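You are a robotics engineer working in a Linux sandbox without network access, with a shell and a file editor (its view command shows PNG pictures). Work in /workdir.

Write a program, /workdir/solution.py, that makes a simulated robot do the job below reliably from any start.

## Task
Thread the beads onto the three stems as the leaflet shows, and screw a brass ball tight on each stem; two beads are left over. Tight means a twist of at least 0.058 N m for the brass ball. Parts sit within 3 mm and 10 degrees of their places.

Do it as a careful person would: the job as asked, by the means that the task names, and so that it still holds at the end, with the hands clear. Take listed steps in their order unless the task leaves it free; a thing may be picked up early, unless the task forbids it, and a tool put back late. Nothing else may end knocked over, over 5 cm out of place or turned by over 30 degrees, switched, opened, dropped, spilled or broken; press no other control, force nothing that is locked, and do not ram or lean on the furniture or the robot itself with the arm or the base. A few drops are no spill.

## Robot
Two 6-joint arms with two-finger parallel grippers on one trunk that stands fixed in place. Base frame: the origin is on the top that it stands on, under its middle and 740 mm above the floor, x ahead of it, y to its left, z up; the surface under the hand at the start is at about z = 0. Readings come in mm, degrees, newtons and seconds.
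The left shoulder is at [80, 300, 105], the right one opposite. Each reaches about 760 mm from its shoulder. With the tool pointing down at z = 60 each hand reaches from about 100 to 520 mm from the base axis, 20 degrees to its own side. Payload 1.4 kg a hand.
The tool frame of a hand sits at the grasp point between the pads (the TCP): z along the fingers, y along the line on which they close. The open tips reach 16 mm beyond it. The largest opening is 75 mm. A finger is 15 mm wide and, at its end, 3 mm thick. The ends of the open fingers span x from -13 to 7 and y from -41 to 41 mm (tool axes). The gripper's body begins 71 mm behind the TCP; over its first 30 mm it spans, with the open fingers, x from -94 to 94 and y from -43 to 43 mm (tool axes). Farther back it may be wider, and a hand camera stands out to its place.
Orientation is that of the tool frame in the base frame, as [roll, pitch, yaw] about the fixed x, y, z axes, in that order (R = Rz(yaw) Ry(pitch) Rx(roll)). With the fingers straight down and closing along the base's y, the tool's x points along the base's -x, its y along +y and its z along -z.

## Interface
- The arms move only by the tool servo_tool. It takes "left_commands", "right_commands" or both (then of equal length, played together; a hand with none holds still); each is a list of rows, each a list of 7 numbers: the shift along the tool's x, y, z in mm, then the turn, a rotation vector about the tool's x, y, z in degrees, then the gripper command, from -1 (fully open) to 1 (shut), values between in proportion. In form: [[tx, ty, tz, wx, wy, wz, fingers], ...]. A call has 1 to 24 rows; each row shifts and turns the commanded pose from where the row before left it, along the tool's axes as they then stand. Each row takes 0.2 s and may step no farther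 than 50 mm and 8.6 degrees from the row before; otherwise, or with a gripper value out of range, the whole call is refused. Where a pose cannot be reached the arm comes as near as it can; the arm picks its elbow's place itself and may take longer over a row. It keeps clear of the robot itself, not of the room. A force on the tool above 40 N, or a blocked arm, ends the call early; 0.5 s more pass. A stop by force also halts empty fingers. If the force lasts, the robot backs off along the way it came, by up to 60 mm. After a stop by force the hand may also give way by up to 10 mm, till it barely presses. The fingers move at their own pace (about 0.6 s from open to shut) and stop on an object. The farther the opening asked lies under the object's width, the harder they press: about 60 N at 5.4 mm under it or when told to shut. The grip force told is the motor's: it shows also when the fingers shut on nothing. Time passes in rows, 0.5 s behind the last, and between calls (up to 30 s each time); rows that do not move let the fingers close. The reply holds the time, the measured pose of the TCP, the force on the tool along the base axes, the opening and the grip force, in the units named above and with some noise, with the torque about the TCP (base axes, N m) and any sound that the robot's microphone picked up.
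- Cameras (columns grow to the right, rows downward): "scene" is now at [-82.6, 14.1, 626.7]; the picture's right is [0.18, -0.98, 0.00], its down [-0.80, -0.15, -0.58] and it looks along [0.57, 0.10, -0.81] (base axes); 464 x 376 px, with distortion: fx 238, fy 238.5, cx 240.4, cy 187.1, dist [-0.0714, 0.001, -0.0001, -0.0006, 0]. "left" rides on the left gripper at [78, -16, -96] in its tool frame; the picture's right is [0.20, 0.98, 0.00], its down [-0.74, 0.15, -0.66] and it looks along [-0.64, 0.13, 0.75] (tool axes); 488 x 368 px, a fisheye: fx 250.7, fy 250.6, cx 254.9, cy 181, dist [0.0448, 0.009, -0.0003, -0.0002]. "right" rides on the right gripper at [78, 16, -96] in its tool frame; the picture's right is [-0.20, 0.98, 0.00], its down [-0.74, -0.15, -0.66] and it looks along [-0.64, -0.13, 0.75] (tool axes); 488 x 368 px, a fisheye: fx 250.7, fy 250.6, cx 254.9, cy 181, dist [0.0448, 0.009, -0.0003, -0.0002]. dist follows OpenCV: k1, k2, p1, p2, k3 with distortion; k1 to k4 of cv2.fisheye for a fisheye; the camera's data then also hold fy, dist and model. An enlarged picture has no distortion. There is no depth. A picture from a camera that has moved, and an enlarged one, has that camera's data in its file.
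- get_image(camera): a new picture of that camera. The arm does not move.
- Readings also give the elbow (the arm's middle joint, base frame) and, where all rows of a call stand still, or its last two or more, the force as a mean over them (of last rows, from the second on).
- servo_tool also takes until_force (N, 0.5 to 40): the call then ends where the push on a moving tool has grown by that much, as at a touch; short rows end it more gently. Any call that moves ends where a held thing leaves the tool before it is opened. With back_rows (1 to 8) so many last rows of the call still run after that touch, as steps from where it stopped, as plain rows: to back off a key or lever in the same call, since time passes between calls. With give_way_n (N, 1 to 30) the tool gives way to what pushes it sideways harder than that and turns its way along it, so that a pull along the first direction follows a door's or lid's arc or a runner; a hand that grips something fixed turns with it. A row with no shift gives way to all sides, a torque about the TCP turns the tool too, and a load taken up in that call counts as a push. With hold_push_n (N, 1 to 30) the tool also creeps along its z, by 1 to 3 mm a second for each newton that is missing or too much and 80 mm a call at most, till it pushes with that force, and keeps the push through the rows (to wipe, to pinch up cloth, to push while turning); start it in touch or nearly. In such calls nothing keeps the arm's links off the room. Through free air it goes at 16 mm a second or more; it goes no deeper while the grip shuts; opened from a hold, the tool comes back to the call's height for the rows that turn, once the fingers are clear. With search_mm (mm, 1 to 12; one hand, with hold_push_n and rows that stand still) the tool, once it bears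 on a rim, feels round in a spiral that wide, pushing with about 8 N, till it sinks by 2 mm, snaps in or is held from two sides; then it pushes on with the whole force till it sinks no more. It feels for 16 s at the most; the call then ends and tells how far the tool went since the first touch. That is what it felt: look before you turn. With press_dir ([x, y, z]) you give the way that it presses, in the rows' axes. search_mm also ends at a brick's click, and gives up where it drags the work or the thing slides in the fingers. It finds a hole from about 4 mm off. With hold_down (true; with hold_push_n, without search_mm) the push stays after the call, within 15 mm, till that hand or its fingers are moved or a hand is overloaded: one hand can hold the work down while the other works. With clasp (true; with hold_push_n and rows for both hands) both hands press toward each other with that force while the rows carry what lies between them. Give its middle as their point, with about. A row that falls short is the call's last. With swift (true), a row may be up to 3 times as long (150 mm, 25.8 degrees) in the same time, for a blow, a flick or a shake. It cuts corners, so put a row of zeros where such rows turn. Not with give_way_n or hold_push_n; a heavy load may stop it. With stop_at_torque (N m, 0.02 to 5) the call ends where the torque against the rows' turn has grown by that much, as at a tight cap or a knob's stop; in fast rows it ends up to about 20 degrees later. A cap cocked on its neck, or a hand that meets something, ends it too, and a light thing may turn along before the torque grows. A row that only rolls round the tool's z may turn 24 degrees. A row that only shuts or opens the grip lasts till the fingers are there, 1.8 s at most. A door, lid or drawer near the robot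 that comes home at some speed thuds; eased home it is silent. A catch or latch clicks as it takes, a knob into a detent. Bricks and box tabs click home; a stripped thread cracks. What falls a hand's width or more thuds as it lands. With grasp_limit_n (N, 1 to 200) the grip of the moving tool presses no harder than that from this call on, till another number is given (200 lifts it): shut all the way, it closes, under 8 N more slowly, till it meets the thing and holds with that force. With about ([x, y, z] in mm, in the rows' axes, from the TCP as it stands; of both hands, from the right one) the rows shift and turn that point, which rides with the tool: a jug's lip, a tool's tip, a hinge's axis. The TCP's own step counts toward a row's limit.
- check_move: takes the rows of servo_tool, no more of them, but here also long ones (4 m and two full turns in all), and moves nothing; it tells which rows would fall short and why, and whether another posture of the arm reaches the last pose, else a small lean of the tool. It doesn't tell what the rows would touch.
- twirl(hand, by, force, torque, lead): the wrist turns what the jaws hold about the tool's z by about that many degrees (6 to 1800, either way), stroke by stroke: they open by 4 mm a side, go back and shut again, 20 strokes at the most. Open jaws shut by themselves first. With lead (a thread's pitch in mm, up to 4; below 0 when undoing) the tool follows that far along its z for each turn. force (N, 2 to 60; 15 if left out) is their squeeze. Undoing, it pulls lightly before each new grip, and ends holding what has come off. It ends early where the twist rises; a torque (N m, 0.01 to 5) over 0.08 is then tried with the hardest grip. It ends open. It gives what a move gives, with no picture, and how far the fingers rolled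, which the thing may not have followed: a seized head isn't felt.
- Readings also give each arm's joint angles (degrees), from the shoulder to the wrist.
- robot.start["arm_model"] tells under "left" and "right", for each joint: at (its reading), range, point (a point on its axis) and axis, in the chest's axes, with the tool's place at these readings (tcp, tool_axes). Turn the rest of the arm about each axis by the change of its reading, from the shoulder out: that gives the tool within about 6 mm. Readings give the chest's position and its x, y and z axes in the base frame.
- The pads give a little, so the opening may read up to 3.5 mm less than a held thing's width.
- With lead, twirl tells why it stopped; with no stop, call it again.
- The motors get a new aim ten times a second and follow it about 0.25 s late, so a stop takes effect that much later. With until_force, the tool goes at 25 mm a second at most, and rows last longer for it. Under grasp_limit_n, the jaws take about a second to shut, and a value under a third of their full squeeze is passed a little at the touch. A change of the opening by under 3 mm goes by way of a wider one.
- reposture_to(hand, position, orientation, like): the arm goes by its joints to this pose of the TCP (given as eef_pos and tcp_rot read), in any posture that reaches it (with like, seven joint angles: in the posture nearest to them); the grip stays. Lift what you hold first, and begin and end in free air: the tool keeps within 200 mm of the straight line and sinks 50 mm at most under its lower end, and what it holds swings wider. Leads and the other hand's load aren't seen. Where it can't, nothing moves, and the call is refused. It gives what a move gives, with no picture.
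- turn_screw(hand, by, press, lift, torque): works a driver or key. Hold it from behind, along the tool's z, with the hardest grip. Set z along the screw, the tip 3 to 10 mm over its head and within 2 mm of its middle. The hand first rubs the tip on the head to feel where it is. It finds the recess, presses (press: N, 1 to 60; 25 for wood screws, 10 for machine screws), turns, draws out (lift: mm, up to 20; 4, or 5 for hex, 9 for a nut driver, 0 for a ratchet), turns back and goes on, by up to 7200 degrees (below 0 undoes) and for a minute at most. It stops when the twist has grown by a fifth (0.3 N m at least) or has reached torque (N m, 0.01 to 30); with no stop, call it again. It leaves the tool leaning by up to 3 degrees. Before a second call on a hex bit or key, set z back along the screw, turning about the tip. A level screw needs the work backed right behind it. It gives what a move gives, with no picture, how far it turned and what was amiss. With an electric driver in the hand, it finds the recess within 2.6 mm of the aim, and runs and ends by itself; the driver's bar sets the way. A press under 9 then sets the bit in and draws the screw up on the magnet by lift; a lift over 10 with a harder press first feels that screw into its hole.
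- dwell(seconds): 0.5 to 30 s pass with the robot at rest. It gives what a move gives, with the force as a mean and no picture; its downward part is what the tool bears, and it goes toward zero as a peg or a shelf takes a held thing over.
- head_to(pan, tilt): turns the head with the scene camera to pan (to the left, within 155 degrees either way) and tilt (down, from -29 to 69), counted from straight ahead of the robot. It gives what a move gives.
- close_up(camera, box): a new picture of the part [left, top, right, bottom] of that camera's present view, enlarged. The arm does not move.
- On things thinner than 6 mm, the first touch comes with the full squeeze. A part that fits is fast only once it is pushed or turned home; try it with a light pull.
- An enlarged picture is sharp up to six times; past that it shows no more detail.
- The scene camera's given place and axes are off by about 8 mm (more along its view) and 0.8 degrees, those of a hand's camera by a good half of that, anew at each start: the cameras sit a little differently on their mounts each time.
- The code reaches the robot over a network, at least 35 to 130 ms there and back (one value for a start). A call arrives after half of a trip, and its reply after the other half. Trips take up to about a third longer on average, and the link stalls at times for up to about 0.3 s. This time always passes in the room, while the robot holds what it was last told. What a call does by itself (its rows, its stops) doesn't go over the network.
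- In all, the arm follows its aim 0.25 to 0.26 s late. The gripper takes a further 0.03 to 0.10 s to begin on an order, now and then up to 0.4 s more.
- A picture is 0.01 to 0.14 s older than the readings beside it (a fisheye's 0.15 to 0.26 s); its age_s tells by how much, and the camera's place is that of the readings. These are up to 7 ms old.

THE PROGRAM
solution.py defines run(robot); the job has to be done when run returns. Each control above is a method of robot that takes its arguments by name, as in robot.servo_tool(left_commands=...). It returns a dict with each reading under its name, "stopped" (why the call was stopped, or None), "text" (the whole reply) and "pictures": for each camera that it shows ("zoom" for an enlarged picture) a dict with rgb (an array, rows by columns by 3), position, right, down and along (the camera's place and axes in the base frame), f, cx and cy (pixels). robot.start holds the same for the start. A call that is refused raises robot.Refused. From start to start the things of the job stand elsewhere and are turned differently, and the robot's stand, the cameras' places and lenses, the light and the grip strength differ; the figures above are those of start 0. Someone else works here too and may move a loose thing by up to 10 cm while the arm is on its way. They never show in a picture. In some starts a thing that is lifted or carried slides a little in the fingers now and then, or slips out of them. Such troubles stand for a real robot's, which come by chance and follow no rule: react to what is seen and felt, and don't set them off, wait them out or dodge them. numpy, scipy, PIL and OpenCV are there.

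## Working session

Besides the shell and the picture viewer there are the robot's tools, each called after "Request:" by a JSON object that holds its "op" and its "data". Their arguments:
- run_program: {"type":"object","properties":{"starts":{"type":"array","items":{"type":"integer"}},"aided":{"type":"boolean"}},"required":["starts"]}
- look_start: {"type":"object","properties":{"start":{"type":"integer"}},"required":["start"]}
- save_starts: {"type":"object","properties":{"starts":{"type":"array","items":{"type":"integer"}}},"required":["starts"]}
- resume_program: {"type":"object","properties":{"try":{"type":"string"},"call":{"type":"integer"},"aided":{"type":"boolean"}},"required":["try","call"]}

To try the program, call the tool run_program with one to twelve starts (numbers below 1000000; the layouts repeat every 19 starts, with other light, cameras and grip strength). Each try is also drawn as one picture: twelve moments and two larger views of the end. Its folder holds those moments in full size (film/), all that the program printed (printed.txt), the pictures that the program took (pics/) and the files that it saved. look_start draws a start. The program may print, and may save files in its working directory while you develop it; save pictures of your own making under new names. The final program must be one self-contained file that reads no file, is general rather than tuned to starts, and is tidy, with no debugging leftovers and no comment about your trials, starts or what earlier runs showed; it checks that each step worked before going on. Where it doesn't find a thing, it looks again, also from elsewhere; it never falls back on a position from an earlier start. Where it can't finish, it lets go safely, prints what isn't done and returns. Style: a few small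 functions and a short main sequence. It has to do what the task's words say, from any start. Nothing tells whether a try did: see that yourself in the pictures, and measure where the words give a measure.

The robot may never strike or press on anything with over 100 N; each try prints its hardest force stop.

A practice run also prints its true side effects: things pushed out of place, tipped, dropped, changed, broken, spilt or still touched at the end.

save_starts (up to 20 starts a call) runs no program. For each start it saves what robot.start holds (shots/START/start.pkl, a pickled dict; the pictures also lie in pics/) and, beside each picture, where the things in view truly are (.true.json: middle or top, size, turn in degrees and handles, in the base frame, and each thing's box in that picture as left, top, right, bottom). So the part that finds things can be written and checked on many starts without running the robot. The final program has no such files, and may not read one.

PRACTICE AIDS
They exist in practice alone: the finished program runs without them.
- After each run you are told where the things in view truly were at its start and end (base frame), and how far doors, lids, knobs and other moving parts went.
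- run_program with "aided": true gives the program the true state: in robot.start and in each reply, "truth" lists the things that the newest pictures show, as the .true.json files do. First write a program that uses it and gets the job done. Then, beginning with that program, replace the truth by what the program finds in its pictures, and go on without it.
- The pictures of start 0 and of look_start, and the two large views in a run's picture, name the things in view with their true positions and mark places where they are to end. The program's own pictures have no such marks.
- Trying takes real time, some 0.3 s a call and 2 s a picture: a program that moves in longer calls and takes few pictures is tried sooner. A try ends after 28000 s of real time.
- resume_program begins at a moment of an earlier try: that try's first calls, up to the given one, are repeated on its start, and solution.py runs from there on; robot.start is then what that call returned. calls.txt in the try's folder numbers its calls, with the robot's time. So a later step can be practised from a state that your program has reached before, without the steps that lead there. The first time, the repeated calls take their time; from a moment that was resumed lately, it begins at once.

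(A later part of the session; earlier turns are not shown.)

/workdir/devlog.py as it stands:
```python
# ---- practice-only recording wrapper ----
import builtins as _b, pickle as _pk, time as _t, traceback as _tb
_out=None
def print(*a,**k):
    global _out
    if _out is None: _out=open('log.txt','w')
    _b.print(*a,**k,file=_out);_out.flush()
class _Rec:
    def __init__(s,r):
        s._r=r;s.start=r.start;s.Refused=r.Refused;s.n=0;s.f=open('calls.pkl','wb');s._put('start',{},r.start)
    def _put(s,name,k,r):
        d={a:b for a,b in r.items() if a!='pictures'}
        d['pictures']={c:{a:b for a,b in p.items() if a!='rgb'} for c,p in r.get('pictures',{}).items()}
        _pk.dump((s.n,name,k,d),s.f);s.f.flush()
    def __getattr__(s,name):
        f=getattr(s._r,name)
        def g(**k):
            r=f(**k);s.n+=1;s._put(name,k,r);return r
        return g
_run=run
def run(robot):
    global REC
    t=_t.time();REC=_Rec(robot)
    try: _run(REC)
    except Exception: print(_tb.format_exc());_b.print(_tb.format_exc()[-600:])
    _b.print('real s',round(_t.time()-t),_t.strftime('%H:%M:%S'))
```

View /workdir/v/a.png

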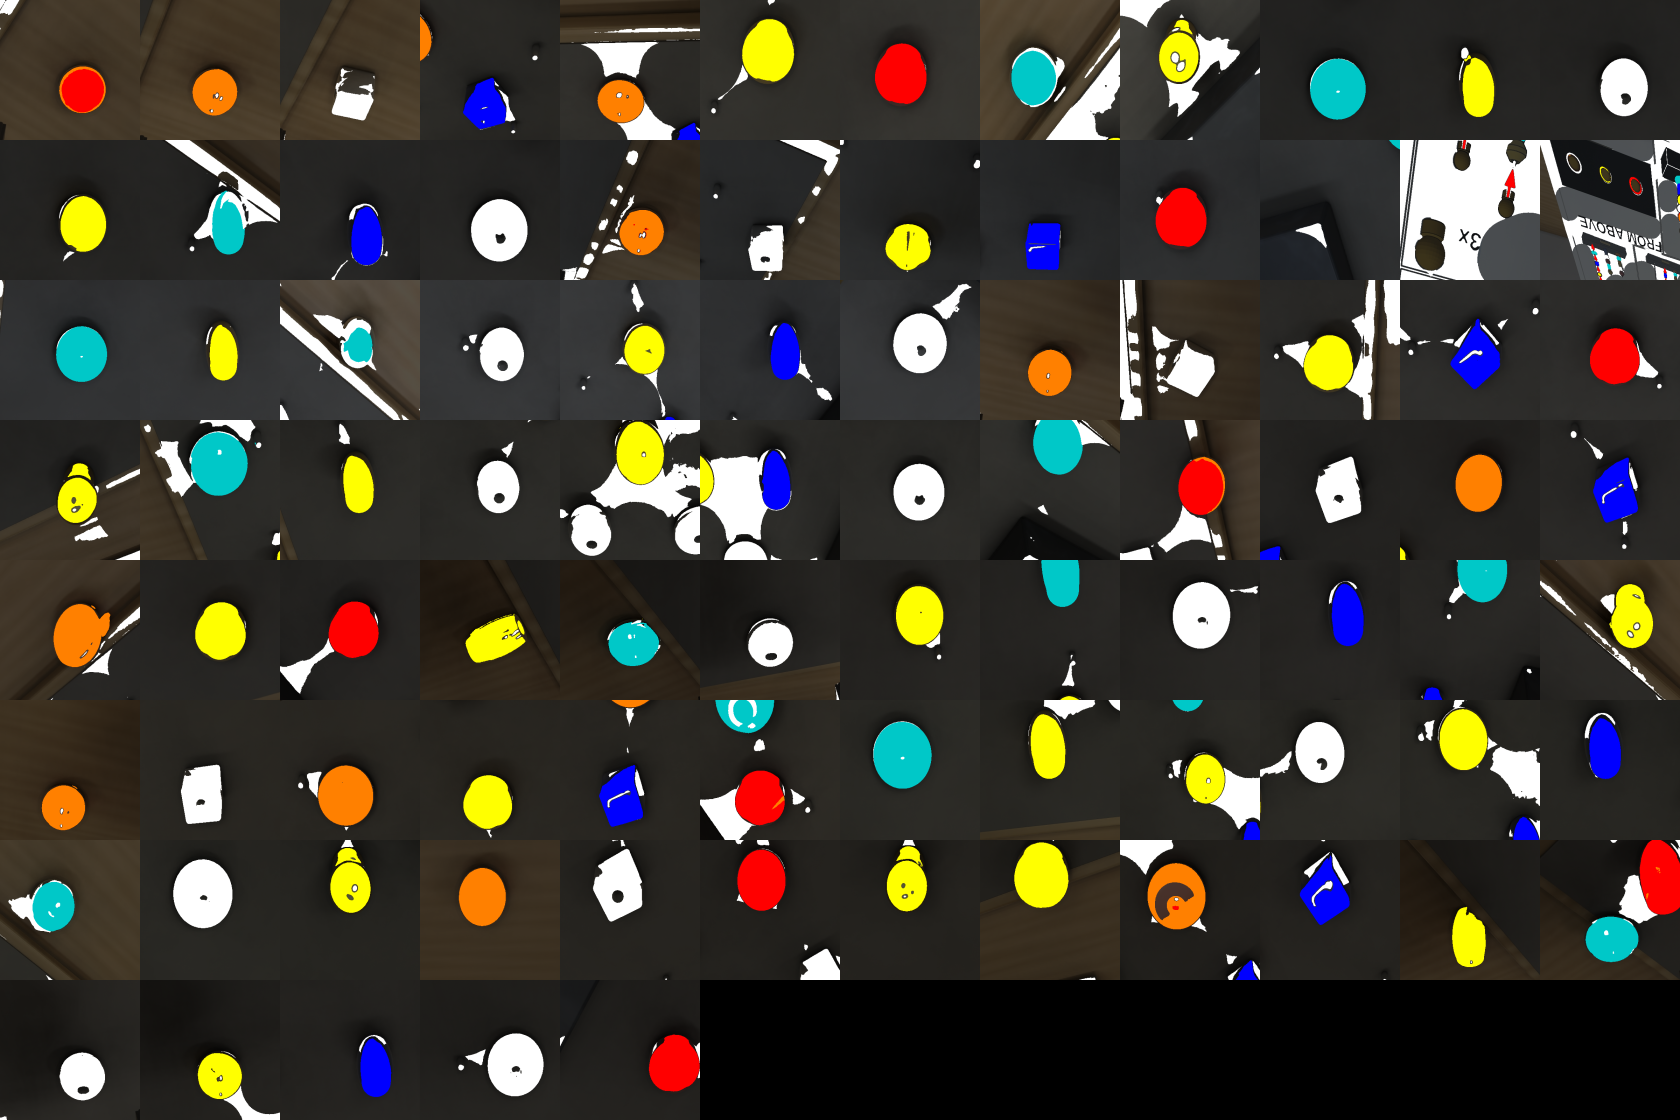

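```bash
cd /workdir && ls -la . src dev && cat build.py && cat src/a_geom.py src/b_track.py
```

```text
.:
total 4592
drwxr-xr-x  9 agent agent    4096 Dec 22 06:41 .
drwxr-xr-x 22 root  root     4096 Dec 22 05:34 ..
-rw-r--r--  1 agent agent    4275 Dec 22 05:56 base.py
-rw-r--r--  1 agent agent 2948209 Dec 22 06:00 basefits.pkl
-rw-r--r--  1 agent agent 1600460 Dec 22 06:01 basefits2.pkl
-rw-r--r--  1 agent agent     656 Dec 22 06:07 build.py
-rw-r--r--  1 agent agent     522 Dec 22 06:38 data.py
drwxr-xr-x  2 agent agent    4096 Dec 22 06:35 dev
-rw-r--r--  1 agent agent    1012 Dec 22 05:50 devlog.py
-rw-r--r--  1 agent agent    2686 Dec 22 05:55 fitbase0.py
-rw-r--r--  1 agent agent    5976 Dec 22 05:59 fitbase1.py
-rw-r--r--  1 agent agent    2487 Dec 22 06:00 fitbase2.py
-rw-r--r--  1 agent agent    1836 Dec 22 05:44 kin.py
-rw-r--r--  1 agent agent    1433 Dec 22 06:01 kinfit.py
-rw-r--r--  1 agent agent     944 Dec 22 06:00 load.py
-rw-r--r--  1 agent agent     759 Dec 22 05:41 mont.py
drwxr-xr-x  2 agent agent    4096 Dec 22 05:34 pics
drwxr-xr-x 37 agent agent    4096 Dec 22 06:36 runs
drwxr-xr-x 21 agent agent    4096 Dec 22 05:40 shots
-rw-r--r--  1 agent agent   25026 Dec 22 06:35 solution.py
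drwxr-xr-x  2 agent agent    4096 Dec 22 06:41 src
drwxr-xr-x  3 agent agent    4096 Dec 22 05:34 start0
-rw-r--r--  1 agent agent    3700 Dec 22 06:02 t_cal.py
-rw-r--r--  1 agent agent    2205 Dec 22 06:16 t_finger.py
-rw-r--r--  1 agent agent     440 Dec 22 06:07 t_ik.py
-rw-r--r--  1 agent agent    1013 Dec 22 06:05 t_joint.py
-rw-r--r--  1 agent agent    1083 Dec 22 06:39 t_mask.py
-rw-r--r--  1 agent agent     971 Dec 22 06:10 t_noise.py
-rw-r--r--  1 agent agent    1621 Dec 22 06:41 t_rec.py
-rw-r--r--  1 agent agent     695 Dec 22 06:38 t_x.py
drwxr-xr-x  2 agent agent    4096 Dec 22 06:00 v

dev:
total 32
drwxr-xr-x 2 agent agent 4096 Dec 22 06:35 .
drwxr-xr-x 9 agent agent 4096 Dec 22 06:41 ..
-rw-r--r-- 1 agent agent 3004 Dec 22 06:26 common.py
-rw-r--r-- 1 agent agent 1981 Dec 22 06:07 e1.py
-rw-r--r-- 1 agent agent 2608 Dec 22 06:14 e2.py
-rw-r--r-- 1 agent agent 2208 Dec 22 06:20 e3.py
-rw-r--r-- 1 agent agent 1771 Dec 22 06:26 e4.py
-rw-r--r-- 1 agent agent 1405 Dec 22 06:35 e5.py

src:
total 40
drwxr-xr-x 2 agent agent 4096 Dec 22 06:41 .
drwxr-xr-x 9 agent agent 4096 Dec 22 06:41 ..
-rw-r--r-- 1 agent agent 2090 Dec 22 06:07 a_geom.py
-rw-r--r-- 1 agent agent 6519 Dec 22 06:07 b_track.py
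-rw-r--r-- 1 agent agent 6904 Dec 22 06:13 c_arm.py
-rw-r--r-- 1 agent agent 4030 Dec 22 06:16 d_see.py
-rw-r--r-- 1 agent agent 7291 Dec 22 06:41 e_things.py
"""python3 build.py [dev/main.py]  -> solution.py (dev build with a dev main + recorder, or the final build)"""
import sys,glob,re
def source(dev=True):
    s=''.join(open(f).read() for f in sorted(glob.glob('/workdir/src/*.py')))
    if not dev: s=''.join(l for l in s.splitlines(True) if '#DEV' not in l)
    return s
if __name__=='__main__':
    if sys.argv[1:]==['final']: s=source(False)
    else: s=source()+'\nnp.set_printoptions(precision=2,suppress=True,linewidth=200)\n'+''.join(open(f).read() for f in sys.argv[1:])+open('devlog.py').read()
    compile(s,'solution.py','exec');open('solution.py','w').write(s);print(len(s.splitlines()),'lines')
import itertools

import cv2
import numpy as np
from numpy.linalg import inv, norm
from scipy.spatial.transform import Rotation

X, Y, UP = np.eye(3)


# ---------------------------------------------------------------- geometry

def unit(v):
    return v / np.maximum(norm(v, axis=-1, keepdims=True), 1e-9)


def turn(degrees):
    """Rotation matrices of rotation vectors in degrees."""
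    return Rotation.from_rotvec(np.array(degrees, float), degrees=True).as_matrix()


def rotvec(rotation):
    return Rotation.from_matrix(rotation).as_rotvec(degrees=True)


def frame(position=(0, 0, 0), rotation=np.eye(3)):
    pose = np.zeros(np.broadcast_shapes(np.shape(position)[:-1], rotation.shape[:-2]) + (4, 4))
    pose[..., :3, :3], pose[..., :3, 3], pose[..., 3, 3] = rotation, position, 1
    return pose


def apply(pose, points):
    return np.asarray(points) @ np.swapaxes(pose[..., :3, :3], -1, -2) + (pose[:3, 3] if pose.ndim == 2 else pose[..., None, :3, 3])


def shifted(pose, by):
    return frame(by) @ pose


def angle(a, b):
    return np.degrees(np.arccos(np.clip((unit(a) * unit(b)).sum(-1), -1, 1)))


def swing(a, b):
    """The shortest rotation that takes direction a to direction b."""
    return turn(unit(np.cross(a, b) + 1e-8 * X) * angle(a, b)[..., None])


def lathe(profile, n=48):
    """Points of a solid of revolution about z; profile holds (radius, z) pairs."""
    a = np.linspace(0, 2 * np.pi, n, endpoint=False)
    return np.vstack([np.c_[r * np.cos(a), r * np.sin(a), np.full(n, z)] for r, z in profile])


def arc(radius, height, start=-90, stop=90, n=25, centre=(0, 0)):
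    a = np.radians(np.linspace(start, stop, n))
    return np.c_[radius * np.cos(a), height * np.sin(a)] + centre


def grid(*values):
    return np.array(list(itertools.product(*values)), float)


def rounded(corners, radius):
    return (np.asarray(corners, float)[:, None] + lathe(arc(radius, radius, n=7), 12)).reshape(-1, 3)


def jacobian(function, x, step=1e-3):
    y = function(x)
    return np.column_stack([(function(x + step * e) - y) / step for e in np.eye(len(x))])

def camera_pose(picture):
    axes = np.column_stack([picture["right"], picture["down"], picture["along"]])
    return frame(picture["position"], Rotation.from_matrix(axes).as_matrix())


def project(picture, points):
    """Pixels of points that are given in the camera's frame."""
    x, y, z = np.moveaxis(np.asarray(points, float), -1, 0)
    side = np.maximum(np.hypot(x, y), 1e-9)
    if picture.get("model") == "fisheye":
        a = np.arctan2(side, z)
        scale = a * np.polyval([*picture["dist"][::-1], 1], a * a) / side
    else:
        z = np.maximum(z, 1)
        k1, k2 = picture.get("dist", (0, 0))[:2]
        scale = np.polyval([k2, k1, 1], np.minimum(side / z, 1.6) ** 2) / z
    return np.stack([picture["cx"] + picture["f"] * x * scale,
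                     picture["cy"] + picture.get("fy", picture["f"]) * y * scale], -1)


def sample(image, pixels):
    pixels = pixels.astype(np.float32)
    return cv2.remap(image, pixels[..., 0], pixels[..., 1], cv2.INTER_LINEAR, borderMode=cv2.BORDER_REPLICATE)


def log_colours(picture, blur=0.8):
    return cv2.GaussianBlur(np.log(picture["rgb"].astype(np.float32) + 12), (0, 0), blur)


def cover(picture, solids):
    """Mask of the pixels that these convex solids (points in the camera's frame) take up."""
    mask = np.zeros(picture["rgb"].shape[:2], np.uint8)
    for points in solids:
        cv2.fillConvexPoly(mask, cv2.convexHull(np.clip(project(picture, points), -9000, 9000).astype(np.int32)), 1)
    return mask


def outline(picture, points, pose, hidden, spacing):
    """Visible samples along a convex solid's silhouette: their places on it, pixels and outward normals."""
    pixels = project(picture, apply(pose, points))
    a = cv2.convexHull(pixels.astype(np.float32), returnPoints=False).ravel()
    b = np.roll(a, -1)
    sides = pixels[b] - pixels[a]
    lengths = np.linalg.norm(sides, axis=1)
    ends = np.cumsum(lengths)
    at = np.arange(spacing / 2, ends[-1], max(spacing, ends[-1] / 400))
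    k = np.searchsorted(ends, at)
    places = points[b[k]] + ((ends[k] - at) / lengths[k])[:, None] * (points[a[k]] - points[b[k]])
    pixels = project(picture, apply(pose, places))
    column, row = np.round(pixels).astype(int).T
    seen = (column > 2) & (row > 2) & (column < hidden.shape[1] - 3) & (row < hidden.shape[0] - 3)
    seen[seen] = hidden[row[seen], column[seen]] == 0
    return places[seen], pixels[seen], unit(sides[k] @ [[0, -1], [1, 0]])[seen]


def edge_strength(image, pixels, normals, offsets, step):
    """How clear an edge lies at these offsets along the normals; step(inside, outside) rates two colours."""
    def colours(shift):
        line = pixels[:, None] + normals[:, None] * (offsets + shift)[:, None]
        along = (normals @ [[0, 1], [-1, 0]])[:, None]
        return sum(sample(image, line + s * along) for s in (-2, 0, 2)) / 3
    return step(colours(-0.75), colours(0.75))


def darker(inside, outside):
    return np.maximum((outside - inside).mean(-1), 0)


def differs(inside, outside):
    return np.linalg.norm(outside - inside, axis=-1) * 0.6


def best_guess(strength, offsets, slopes, spread):
    """Annealed random search for the change of state that lays most samples on edges."""
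    rng = np.random.default_rng(0)
    mean, rows = np.zeros(len(spread)), np.arange(len(strength))
    for _ in range(8):
        guesses = rng.multivariate_normal(mean, spread, 500, method="eigh")
        moves = guesses @ slopes.T
        width = max(0.25 * np.median(moves.std(0)) / (offsets[1] - offsets[0]), 0.5)
        soft = cv2.GaussianBlur(strength, (0, 1), width)
        scores = soft[rows, np.clip(np.searchsorted(offsets, moves), 0, len(offsets) - 1)].sum(1)
        best = guesses[np.argsort(-scores)[:40]]
        mean, spread = best.mean(0), 0.8 * np.cov(best.T) + 0.2 * spread
    return mean


def track(picture, solids, place, state, spread, reaches, spacing=5):
    """Fit a state so that the silhouettes of solids lie on the picture's edges.

    solids holds (points, step) pairs; place(state) gives their poses in the camera's frame and
    hide(state) a mask for each. state and spread are the prior's mean and covariance.
    Returns the new state, its covariance and, for each solid, the share of its outline that was found.
    """
    image, start, stiffness = log_colours(picture), state, np.linalg.inv(spread)
    for reach in reaches:
        poses, masks = place(state, True)
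        lines = [outline(picture, s[0], p, m, spacing) for s, p, m in zip(solids, poses, masks)]
        owner = np.concatenate([np.full(len(line[0]), i) for i, line in enumerate(lines)])
        if len(owner) < 10:
            return start, spread, np.zeros(len(solids))
        pixels, normals = (np.vstack([line[k] for line in lines]) for k in (1, 2))
        offsets = np.arange(-reach, reach + 0.01, 0.25 if reach < 10 else 0.5)
        strength = np.vstack([edge_strength(image, *line[1:], offsets, s[1]) for s, line in zip(solids, lines) if len(line[0])])

        def moves(x):
            now = np.vstack([project(picture, apply(p, line[0])) for p, line in zip(place(x, False), lines)])
            return ((now - pixels) * normals).sum(1)
        slopes = jacobian(moves, state)
        if reach > 4:
            limit = np.linalg.inv(stiffness + slopes.T @ slopes / len(slopes) * (3 / reach) ** 2)
            state = state + best_guess(np.float32(strength / (strength + 0.08)), offsets, slopes, limit)
            continue
        peak = np.clip(strength.argmax(1), 1, len(offsets) - 2)
        before, top, after = (strength[np.arange(len(peak)), peak + k] for k in (-1, 0, 1))
        found = offsets[peak] + 0.125 * np.clip((after - before) / np.maximum(2 * top - before - after, 1e-6), -1, 1)
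        trust = (top >= np.maximum(before, after)) * np.minimum(top / 0.06, 1) ** 2
        change = np.zeros(len(state))
        for _ in range(6):
            misfit = found - slopes @ change
            weights = trust / (1 + (misfit / (0.25 * reach)) ** 2)
            information = stiffness + slopes.T * weights @ slopes
            change = np.linalg.solve(information, slopes.T @ (weights * found) - stiffness @ (state - start))
        state = state + change
    good = (np.abs(misfit) < 1.2) * (trust > 0.1)
    if DEBUG is not None: DEBUG[:] = [pixels + normals * (slopes @ change)[:, None], good]  #DEV
    return state, np.linalg.inv(information), np.array([good[owner == i].mean() if (owner == i).any() else 0 for i in range(len(solids))])
DEBUG = []  #DEV
```

```bash
cd /workdir && cat src/c_arm.py src/d_see.py
```

```text
# ---------------------------------------------------------------- arms

BAND = np.array([0.33, 0.72, 1.0, 0.9, 0.75, 0.72])  # degrees by which friction makes each joint trail its aim
JOINTS = [0, 1, 3, 4, 5, 6]
OFFSETS, PLAY, FOOT, MOUNT_SHIFT, MOUNT_TURN = slice(0, 6), slice(6, 12), slice(12, 15), slice(15, 18), slice(18, 21)
ERROR_SIGMAS = np.r_[[2.0] * 6, [0.15] * 6, 8, 8, 1.5, [4.0] * 3, [0.5] * 3]


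def leaning(yaw, lean):
    """Tool orientations whose fingers lean from straight down toward the heading yaw, the camera beneath them."""
    return turn(np.multiply.outer(yaw, UP)) @ turn(np.multiply.outer(180 - np.asarray(lean), Y))


class Arm:
    """One arm: its kinematics, the errors of its readings as learnt from its camera, and its moves."""

    def __init__(self, robot, side):
        self.robot, self.side = robot, side
        model, chest = robot.start["arm_model"][side], np.array(robot.start["chest position"])
        self.zero, self.limits, axes, points = (np.array(model[k], float)[JOINTS] for k in ("at", "range", "axis", "point"))
        self.axes, self.points = unit(axes), points + chest
        self.twists = np.zeros((6, 4, 4))
        self.twists[:, :3, :3] = np.cross(np.eye(3), self.axes[:, None])
        self.twists[:, :3, 3] = np.cross(self.points, self.axes)
        self.tool_at_zero = frame(model["tcp"] + chest, turn(rotvec(np.transpose(model["tool_axes"]))))
        self.read(robot.start)
        self.aim, self.bias, self.grip = self.q, np.zeros(6), -1.0
        self.lens = robot.start["pictures"][side]
        self.nominal_mount = inv(self.forward(self.q)) @ camera_pose(self.lens)
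        self.errors, self.spread = np.zeros(len(ERROR_SIGMAS)), np.diag(ERROR_SIGMAS ** 2)

    def links(self, q):
        a = np.radians(q - self.zero)[..., None, None]
        steps = np.eye(4) + np.sin(a) * self.twists + (1 - np.cos(a)) * (self.twists @ self.twists)
        return np.stack(list(itertools.accumulate(np.moveaxis(steps, -3, 0), np.matmul)), -3)

    def forward(self, q):
        return self.links(q)[..., -1, :, :] @ self.tool_at_zero

    def slopes(self, q):
        """The tool's shift in mm and turn in degrees for one degree of each joint."""
        links = self.links(q)
        axes = (links[..., :3, :3] @ self.axes[:, :, None])[..., 0]
        points = (links[..., :3, :3] @ self.points[:, :, None])[..., 0] + links[..., :3, 3]
        arms = (links[..., -1:, :, :] @ self.tool_at_zero)[..., :3, 3] - points
        return np.swapaxes(np.concatenate([np.radians(np.cross(axes, arms)), axes], -1), -1, -2)

    def inverse(self, poses, q, rounds=20):
        """Joints near q for tool poses, and whether they reach them."""
        weights = np.r_[1, 1, 1, 3, 3, 3]
        for _ in range(rounds):
            now, slopes = self.forward(q), self.slopes(q) * weights[:, None]
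            miss = weights * np.concatenate([(poses - now)[..., :3, 3], rotvec((poses @ inv(now))[..., :3, :3])], -1)
            across = np.swapaxes(slopes, -1, -2)
            step = np.linalg.solve(across @ slopes + 0.01 * np.eye(6), across @ miss[..., None])[..., 0]
            q = q + step / np.maximum(np.abs(step).max(-1, keepdims=True) / 25, 1)
            if np.abs(miss).max() < 0.01:
                break
        return q, np.abs(miss).max(-1) < 0.1

    def tool(self, q=None, errors=None):
        """Where the tool truly is, as far as the errors are known."""
        q, errors = self.q if q is None else q, self.errors if errors is None else errors
        return shifted(self.forward(q + errors[OFFSETS] + errors[PLAY]), errors[FOOT])

    def mount(self, errors=None):
        errors = self.errors if errors is None else errors
        return self.nominal_mount @ frame(errors[MOUNT_SHIFT], turn(errors[MOUNT_TURN]))

    def camera(self, errors=None):
        return self.tool(errors=errors) @ self.mount(errors)

    def joints_for(self, poses, near=None):
        """Joint readings at which the tool truly has these poses, and their margin to the joints' limits."""
        offsets = self.errors[OFFSETS] + self.errors[PLAY]
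        if near is None:
            way = poses[..., :3, 3] - 100 * poses[..., :3, 2] - self.points[0]
            near = np.array([0, 25, 75, 50, 90, 0]) + np.multiply.outer(np.degrees(np.arctan2(way[..., 1], way[..., 0])) * self.axes[0, 2], np.eye(6)[0])
        q, reached = self.inverse(shifted(poses, -self.errors[FOOT]), near + offsets)
        q = q - offsets
        return q, np.where(reached, np.minimum(q - self.limits[:, 0], self.limits[:, 1] - q).min(-1), -99)

    def read(self, reply):
        q = np.array(reply[self.side + "_joint angles"])[JOINTS]
        self.q = q + np.linalg.pinv(self.slopes(q)[:3]) @ (reply[self.side + "_eef_pos"] - self.forward(q)[:3, 3])
        self.width, self.force = reply[self.side + "_width"], np.array(reply[self.side + "_ft_force"])
        self.reply = reply  #DEV

    def send(self, aims, **options):
        """Play one row for each set of joint aims; returns why the robot stopped early, if it did."""
        poses = self.forward(np.array([self.aim, *aims]))
        steps = inv(poses[:-1]) @ poses[1:]
        rows = np.c_[steps[:, :3, 3], rotvec(steps[:, :3, :3]), np.full(len(steps), self.grip)].tolist()
        for first in range(0, len(rows), 24):
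            reply = self.robot.servo_tool(**{self.side + "_commands": rows[first:first + 24]}, **options)
            self.read(reply)
            if reply["stopped"]:
                self.aim = self.q
                return reply["stopped"]
        self.aim = aims[-1]

    def follow(self, waypoints, pace=40, rest=1, **options):
        """Go through joint waypoints at pace mm a row, each joint's aim leading by its friction band."""
        last, aims = self.q, []
        for goal in waypoints:
            fine = self.forward(np.linspace(last, goal, 21))
            steps = inv(fine[:-1]) @ fine[1:]
            rows = 20 * max(norm(steps[:, :3, 3], axis=1).max() / pace, norm(rotvec(steps[:, :3, :3]), axis=1).max() / 7)
            lead = BAND * np.clip((goal - last) / 0.15, -1, 1)
            aims += list(np.linspace(last, goal, int(rows) + 2)[1:] + lead - self.bias)
            last = goal
        return self.send(self.within_steps(aims + aims[-1:] * rest), **options)

    def within_steps(self, aims):
        """The same aims, with one put between any two that lie too far apart for a row."""
        poses = self.forward(np.array([self.aim, *aims]))
        steps = inv(poses[:-1]) @ poses[1:]
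        parts = np.maximum(norm(steps[:, :3, 3], axis=1) / 48, norm(rotvec(steps[:, :3, :3]), axis=1) / 8.3).astype(int) + 1
        return [q for a, b, n in zip([self.aim, *aims], aims, parts) for q in np.linspace(a, b, n + 1)[1:]]

    def set_width(self, width, **options):
        self.grip = float(np.clip(1 - width / 37.5, -1, 1))
        return self.send([self.aim], **options)


# ---------------------------------------------------------------- what the cameras look for

STEM_TIPS = np.array([[0, 56, 133.5], [0, 0, 146], [0, -56, 116.5]])  # left, middle, right; in the base's frame
BOARD_TOP, BASE_TOP = 12, 36
SLAB = rounded(grid((-35.1, 35.1), (-87.6, 87.6), (BOARD_TOP + 2.4, BASE_TOP - 2.4)), 2.4)
RODS = [lathe([(1.9, BASE_TOP), (1.9, z - 1.5), (0.6, z)], 16) + [x, y, 0] for x, y, z in STEM_TIPS]


def fingertips(width):
    """The last 26 mm of both fingers, in the tool's frame."""
    corners = [(7, 0.2, 16), (7, 3.1, 16), (-4.2, 0.2, 16), (-4.2, 3.8, 16), (7, 0.2, 0), (-19.3, 0.2, 0),
               (7, 0.7, -10), (7, 7.8, -10), (-28.8, 0.7, -10), (-28.8, 8.5, -10)]
    return [(np.array(corners) + width / 2 * Y) * [1, side, 1] for side in (-1, 1)]


def finger_roots(width):
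    corners = np.vstack([grid((9, -32), (-2, 9), [-7]), grid((9, -95), (-2, 30), [-70])])
    return [(corners + width / 2 * Y) * [1, side, 1] for side in (-1, 1)]


def close_up(robot, camera, lens, points):
    """An enlarged picture of points that are given in the camera's frame."""
    pixels = project(lens, points)
    size = lens["rgb"].shape[1::-1]
    low, high = np.clip(pixels.min(0), 0, np.subtract(size, 30)), np.clip(pixels.max(0), 30, size)
    return robot.close_up(camera=camera, box=[int(v) for v in (*low, *high)])["pictures"]["zoom"]


def hand_picture(arm, points, margin):
    """An enlarged picture of points in the room."""
    return close_up(arm.robot, arm.side, arm.lens, apply(inv(arm.camera()), rounded(points, margin)))


def finger_mask(arm, picture, tips=True):
    solids = finger_roots(arm.width) + (fingertips(arm.width) if tips else [])
    return cv2.dilate(cover(picture, [apply(inv(arm.mount()), s) for s in solids]), np.ones((7, 7)))


def calibrate_mount(arm):
    """Learn how the hand's camera sits on the gripper from the fingertips' outlines."""
    picture = hand_picture(arm, apply(arm.tool(), grid([0], (-arm.width / 2, arm.width / 2), [8])), 14)

    def place(errors, masks):
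        poses = [inv(arm.mount(errors))] * 2
        return (poses, [cover(picture, [apply(poses[0], s) for s in finger_roots(arm.width)])] * 2) if masks else poses
    errors, spread, found = track(picture, [(s, darker) for s in fingertips(arm.width)], place, arm.errors, arm.spread, (70, 25, 8, 3, 2))
    show(picture, "mount", found, errors[15:])  #DEV
    if found.min() > 0.5:
        spread[MOUNT_SHIFT, MOUNT_SHIFT] += 0.4 ** 2 * np.eye(3)
        arm.errors, arm.spread = errors, spread
    return found.min() > 0.5


def calibrate_on_base(arm, base, reaches=(20, 8, 3, 2), hiding=()):
    """Learn the errors of the arm's readings from the outline of the base and its stems."""
    picture = hand_picture(arm, apply(base, np.vstack([SLAB[::84], STEM_TIPS])), 10 + reaches[0] / 2)
    hidden = finger_mask(arm, picture) | cover(picture, [apply(inv(arm.camera()), points) for points in hiding])
    errors, spread = arm.errors.copy(), arm.spread.copy()
    errors[PLAY] = spread[PLAY] = spread[:, PLAY] = 0
    spread[PLAY, PLAY] = np.diag(ERROR_SIGMAS[PLAY] ** 2)

    def place(errors, masks):
        poses = [inv(arm.camera(errors)) @ base] * 4
        return (poses, [hidden] * 4) if masks else poses
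    errors, spread, found = track(picture, [(SLAB, darker)] + [(rod, differs) for rod in RODS], place, errors, spread, reaches)
    show(picture, "base", found, arm.tool(errors=errors)[:3, 3] - arm.tool()[:3, 3])  #DEV
    if found[0] > 0.6:
        arm.errors, arm.spread = errors, spread
    return found[0] > 0.6
SHOWN = []  #DEV
def show(picture, tag, *values):  #DEV
    import os; os.makedirs("fits", exist_ok=True); im = picture["rgb"][..., ::-1].copy()  #DEV
    for u, g in zip(*DEBUG): cv2.circle(im, tuple(np.round(u * 16).astype(int)), 12, (0, 255, 0) if g else (0, 0, 255), -1, cv2.LINE_AA, 4)  #DEV
    DEBUG.clear(); SHOWN.append(tag); cv2.imwrite(f"fits/{len(SHOWN):03d}_{tag.replace(' ', '_')}.jpg", im); print("   fit", len(SHOWN), tag, *values)  #DEV
```

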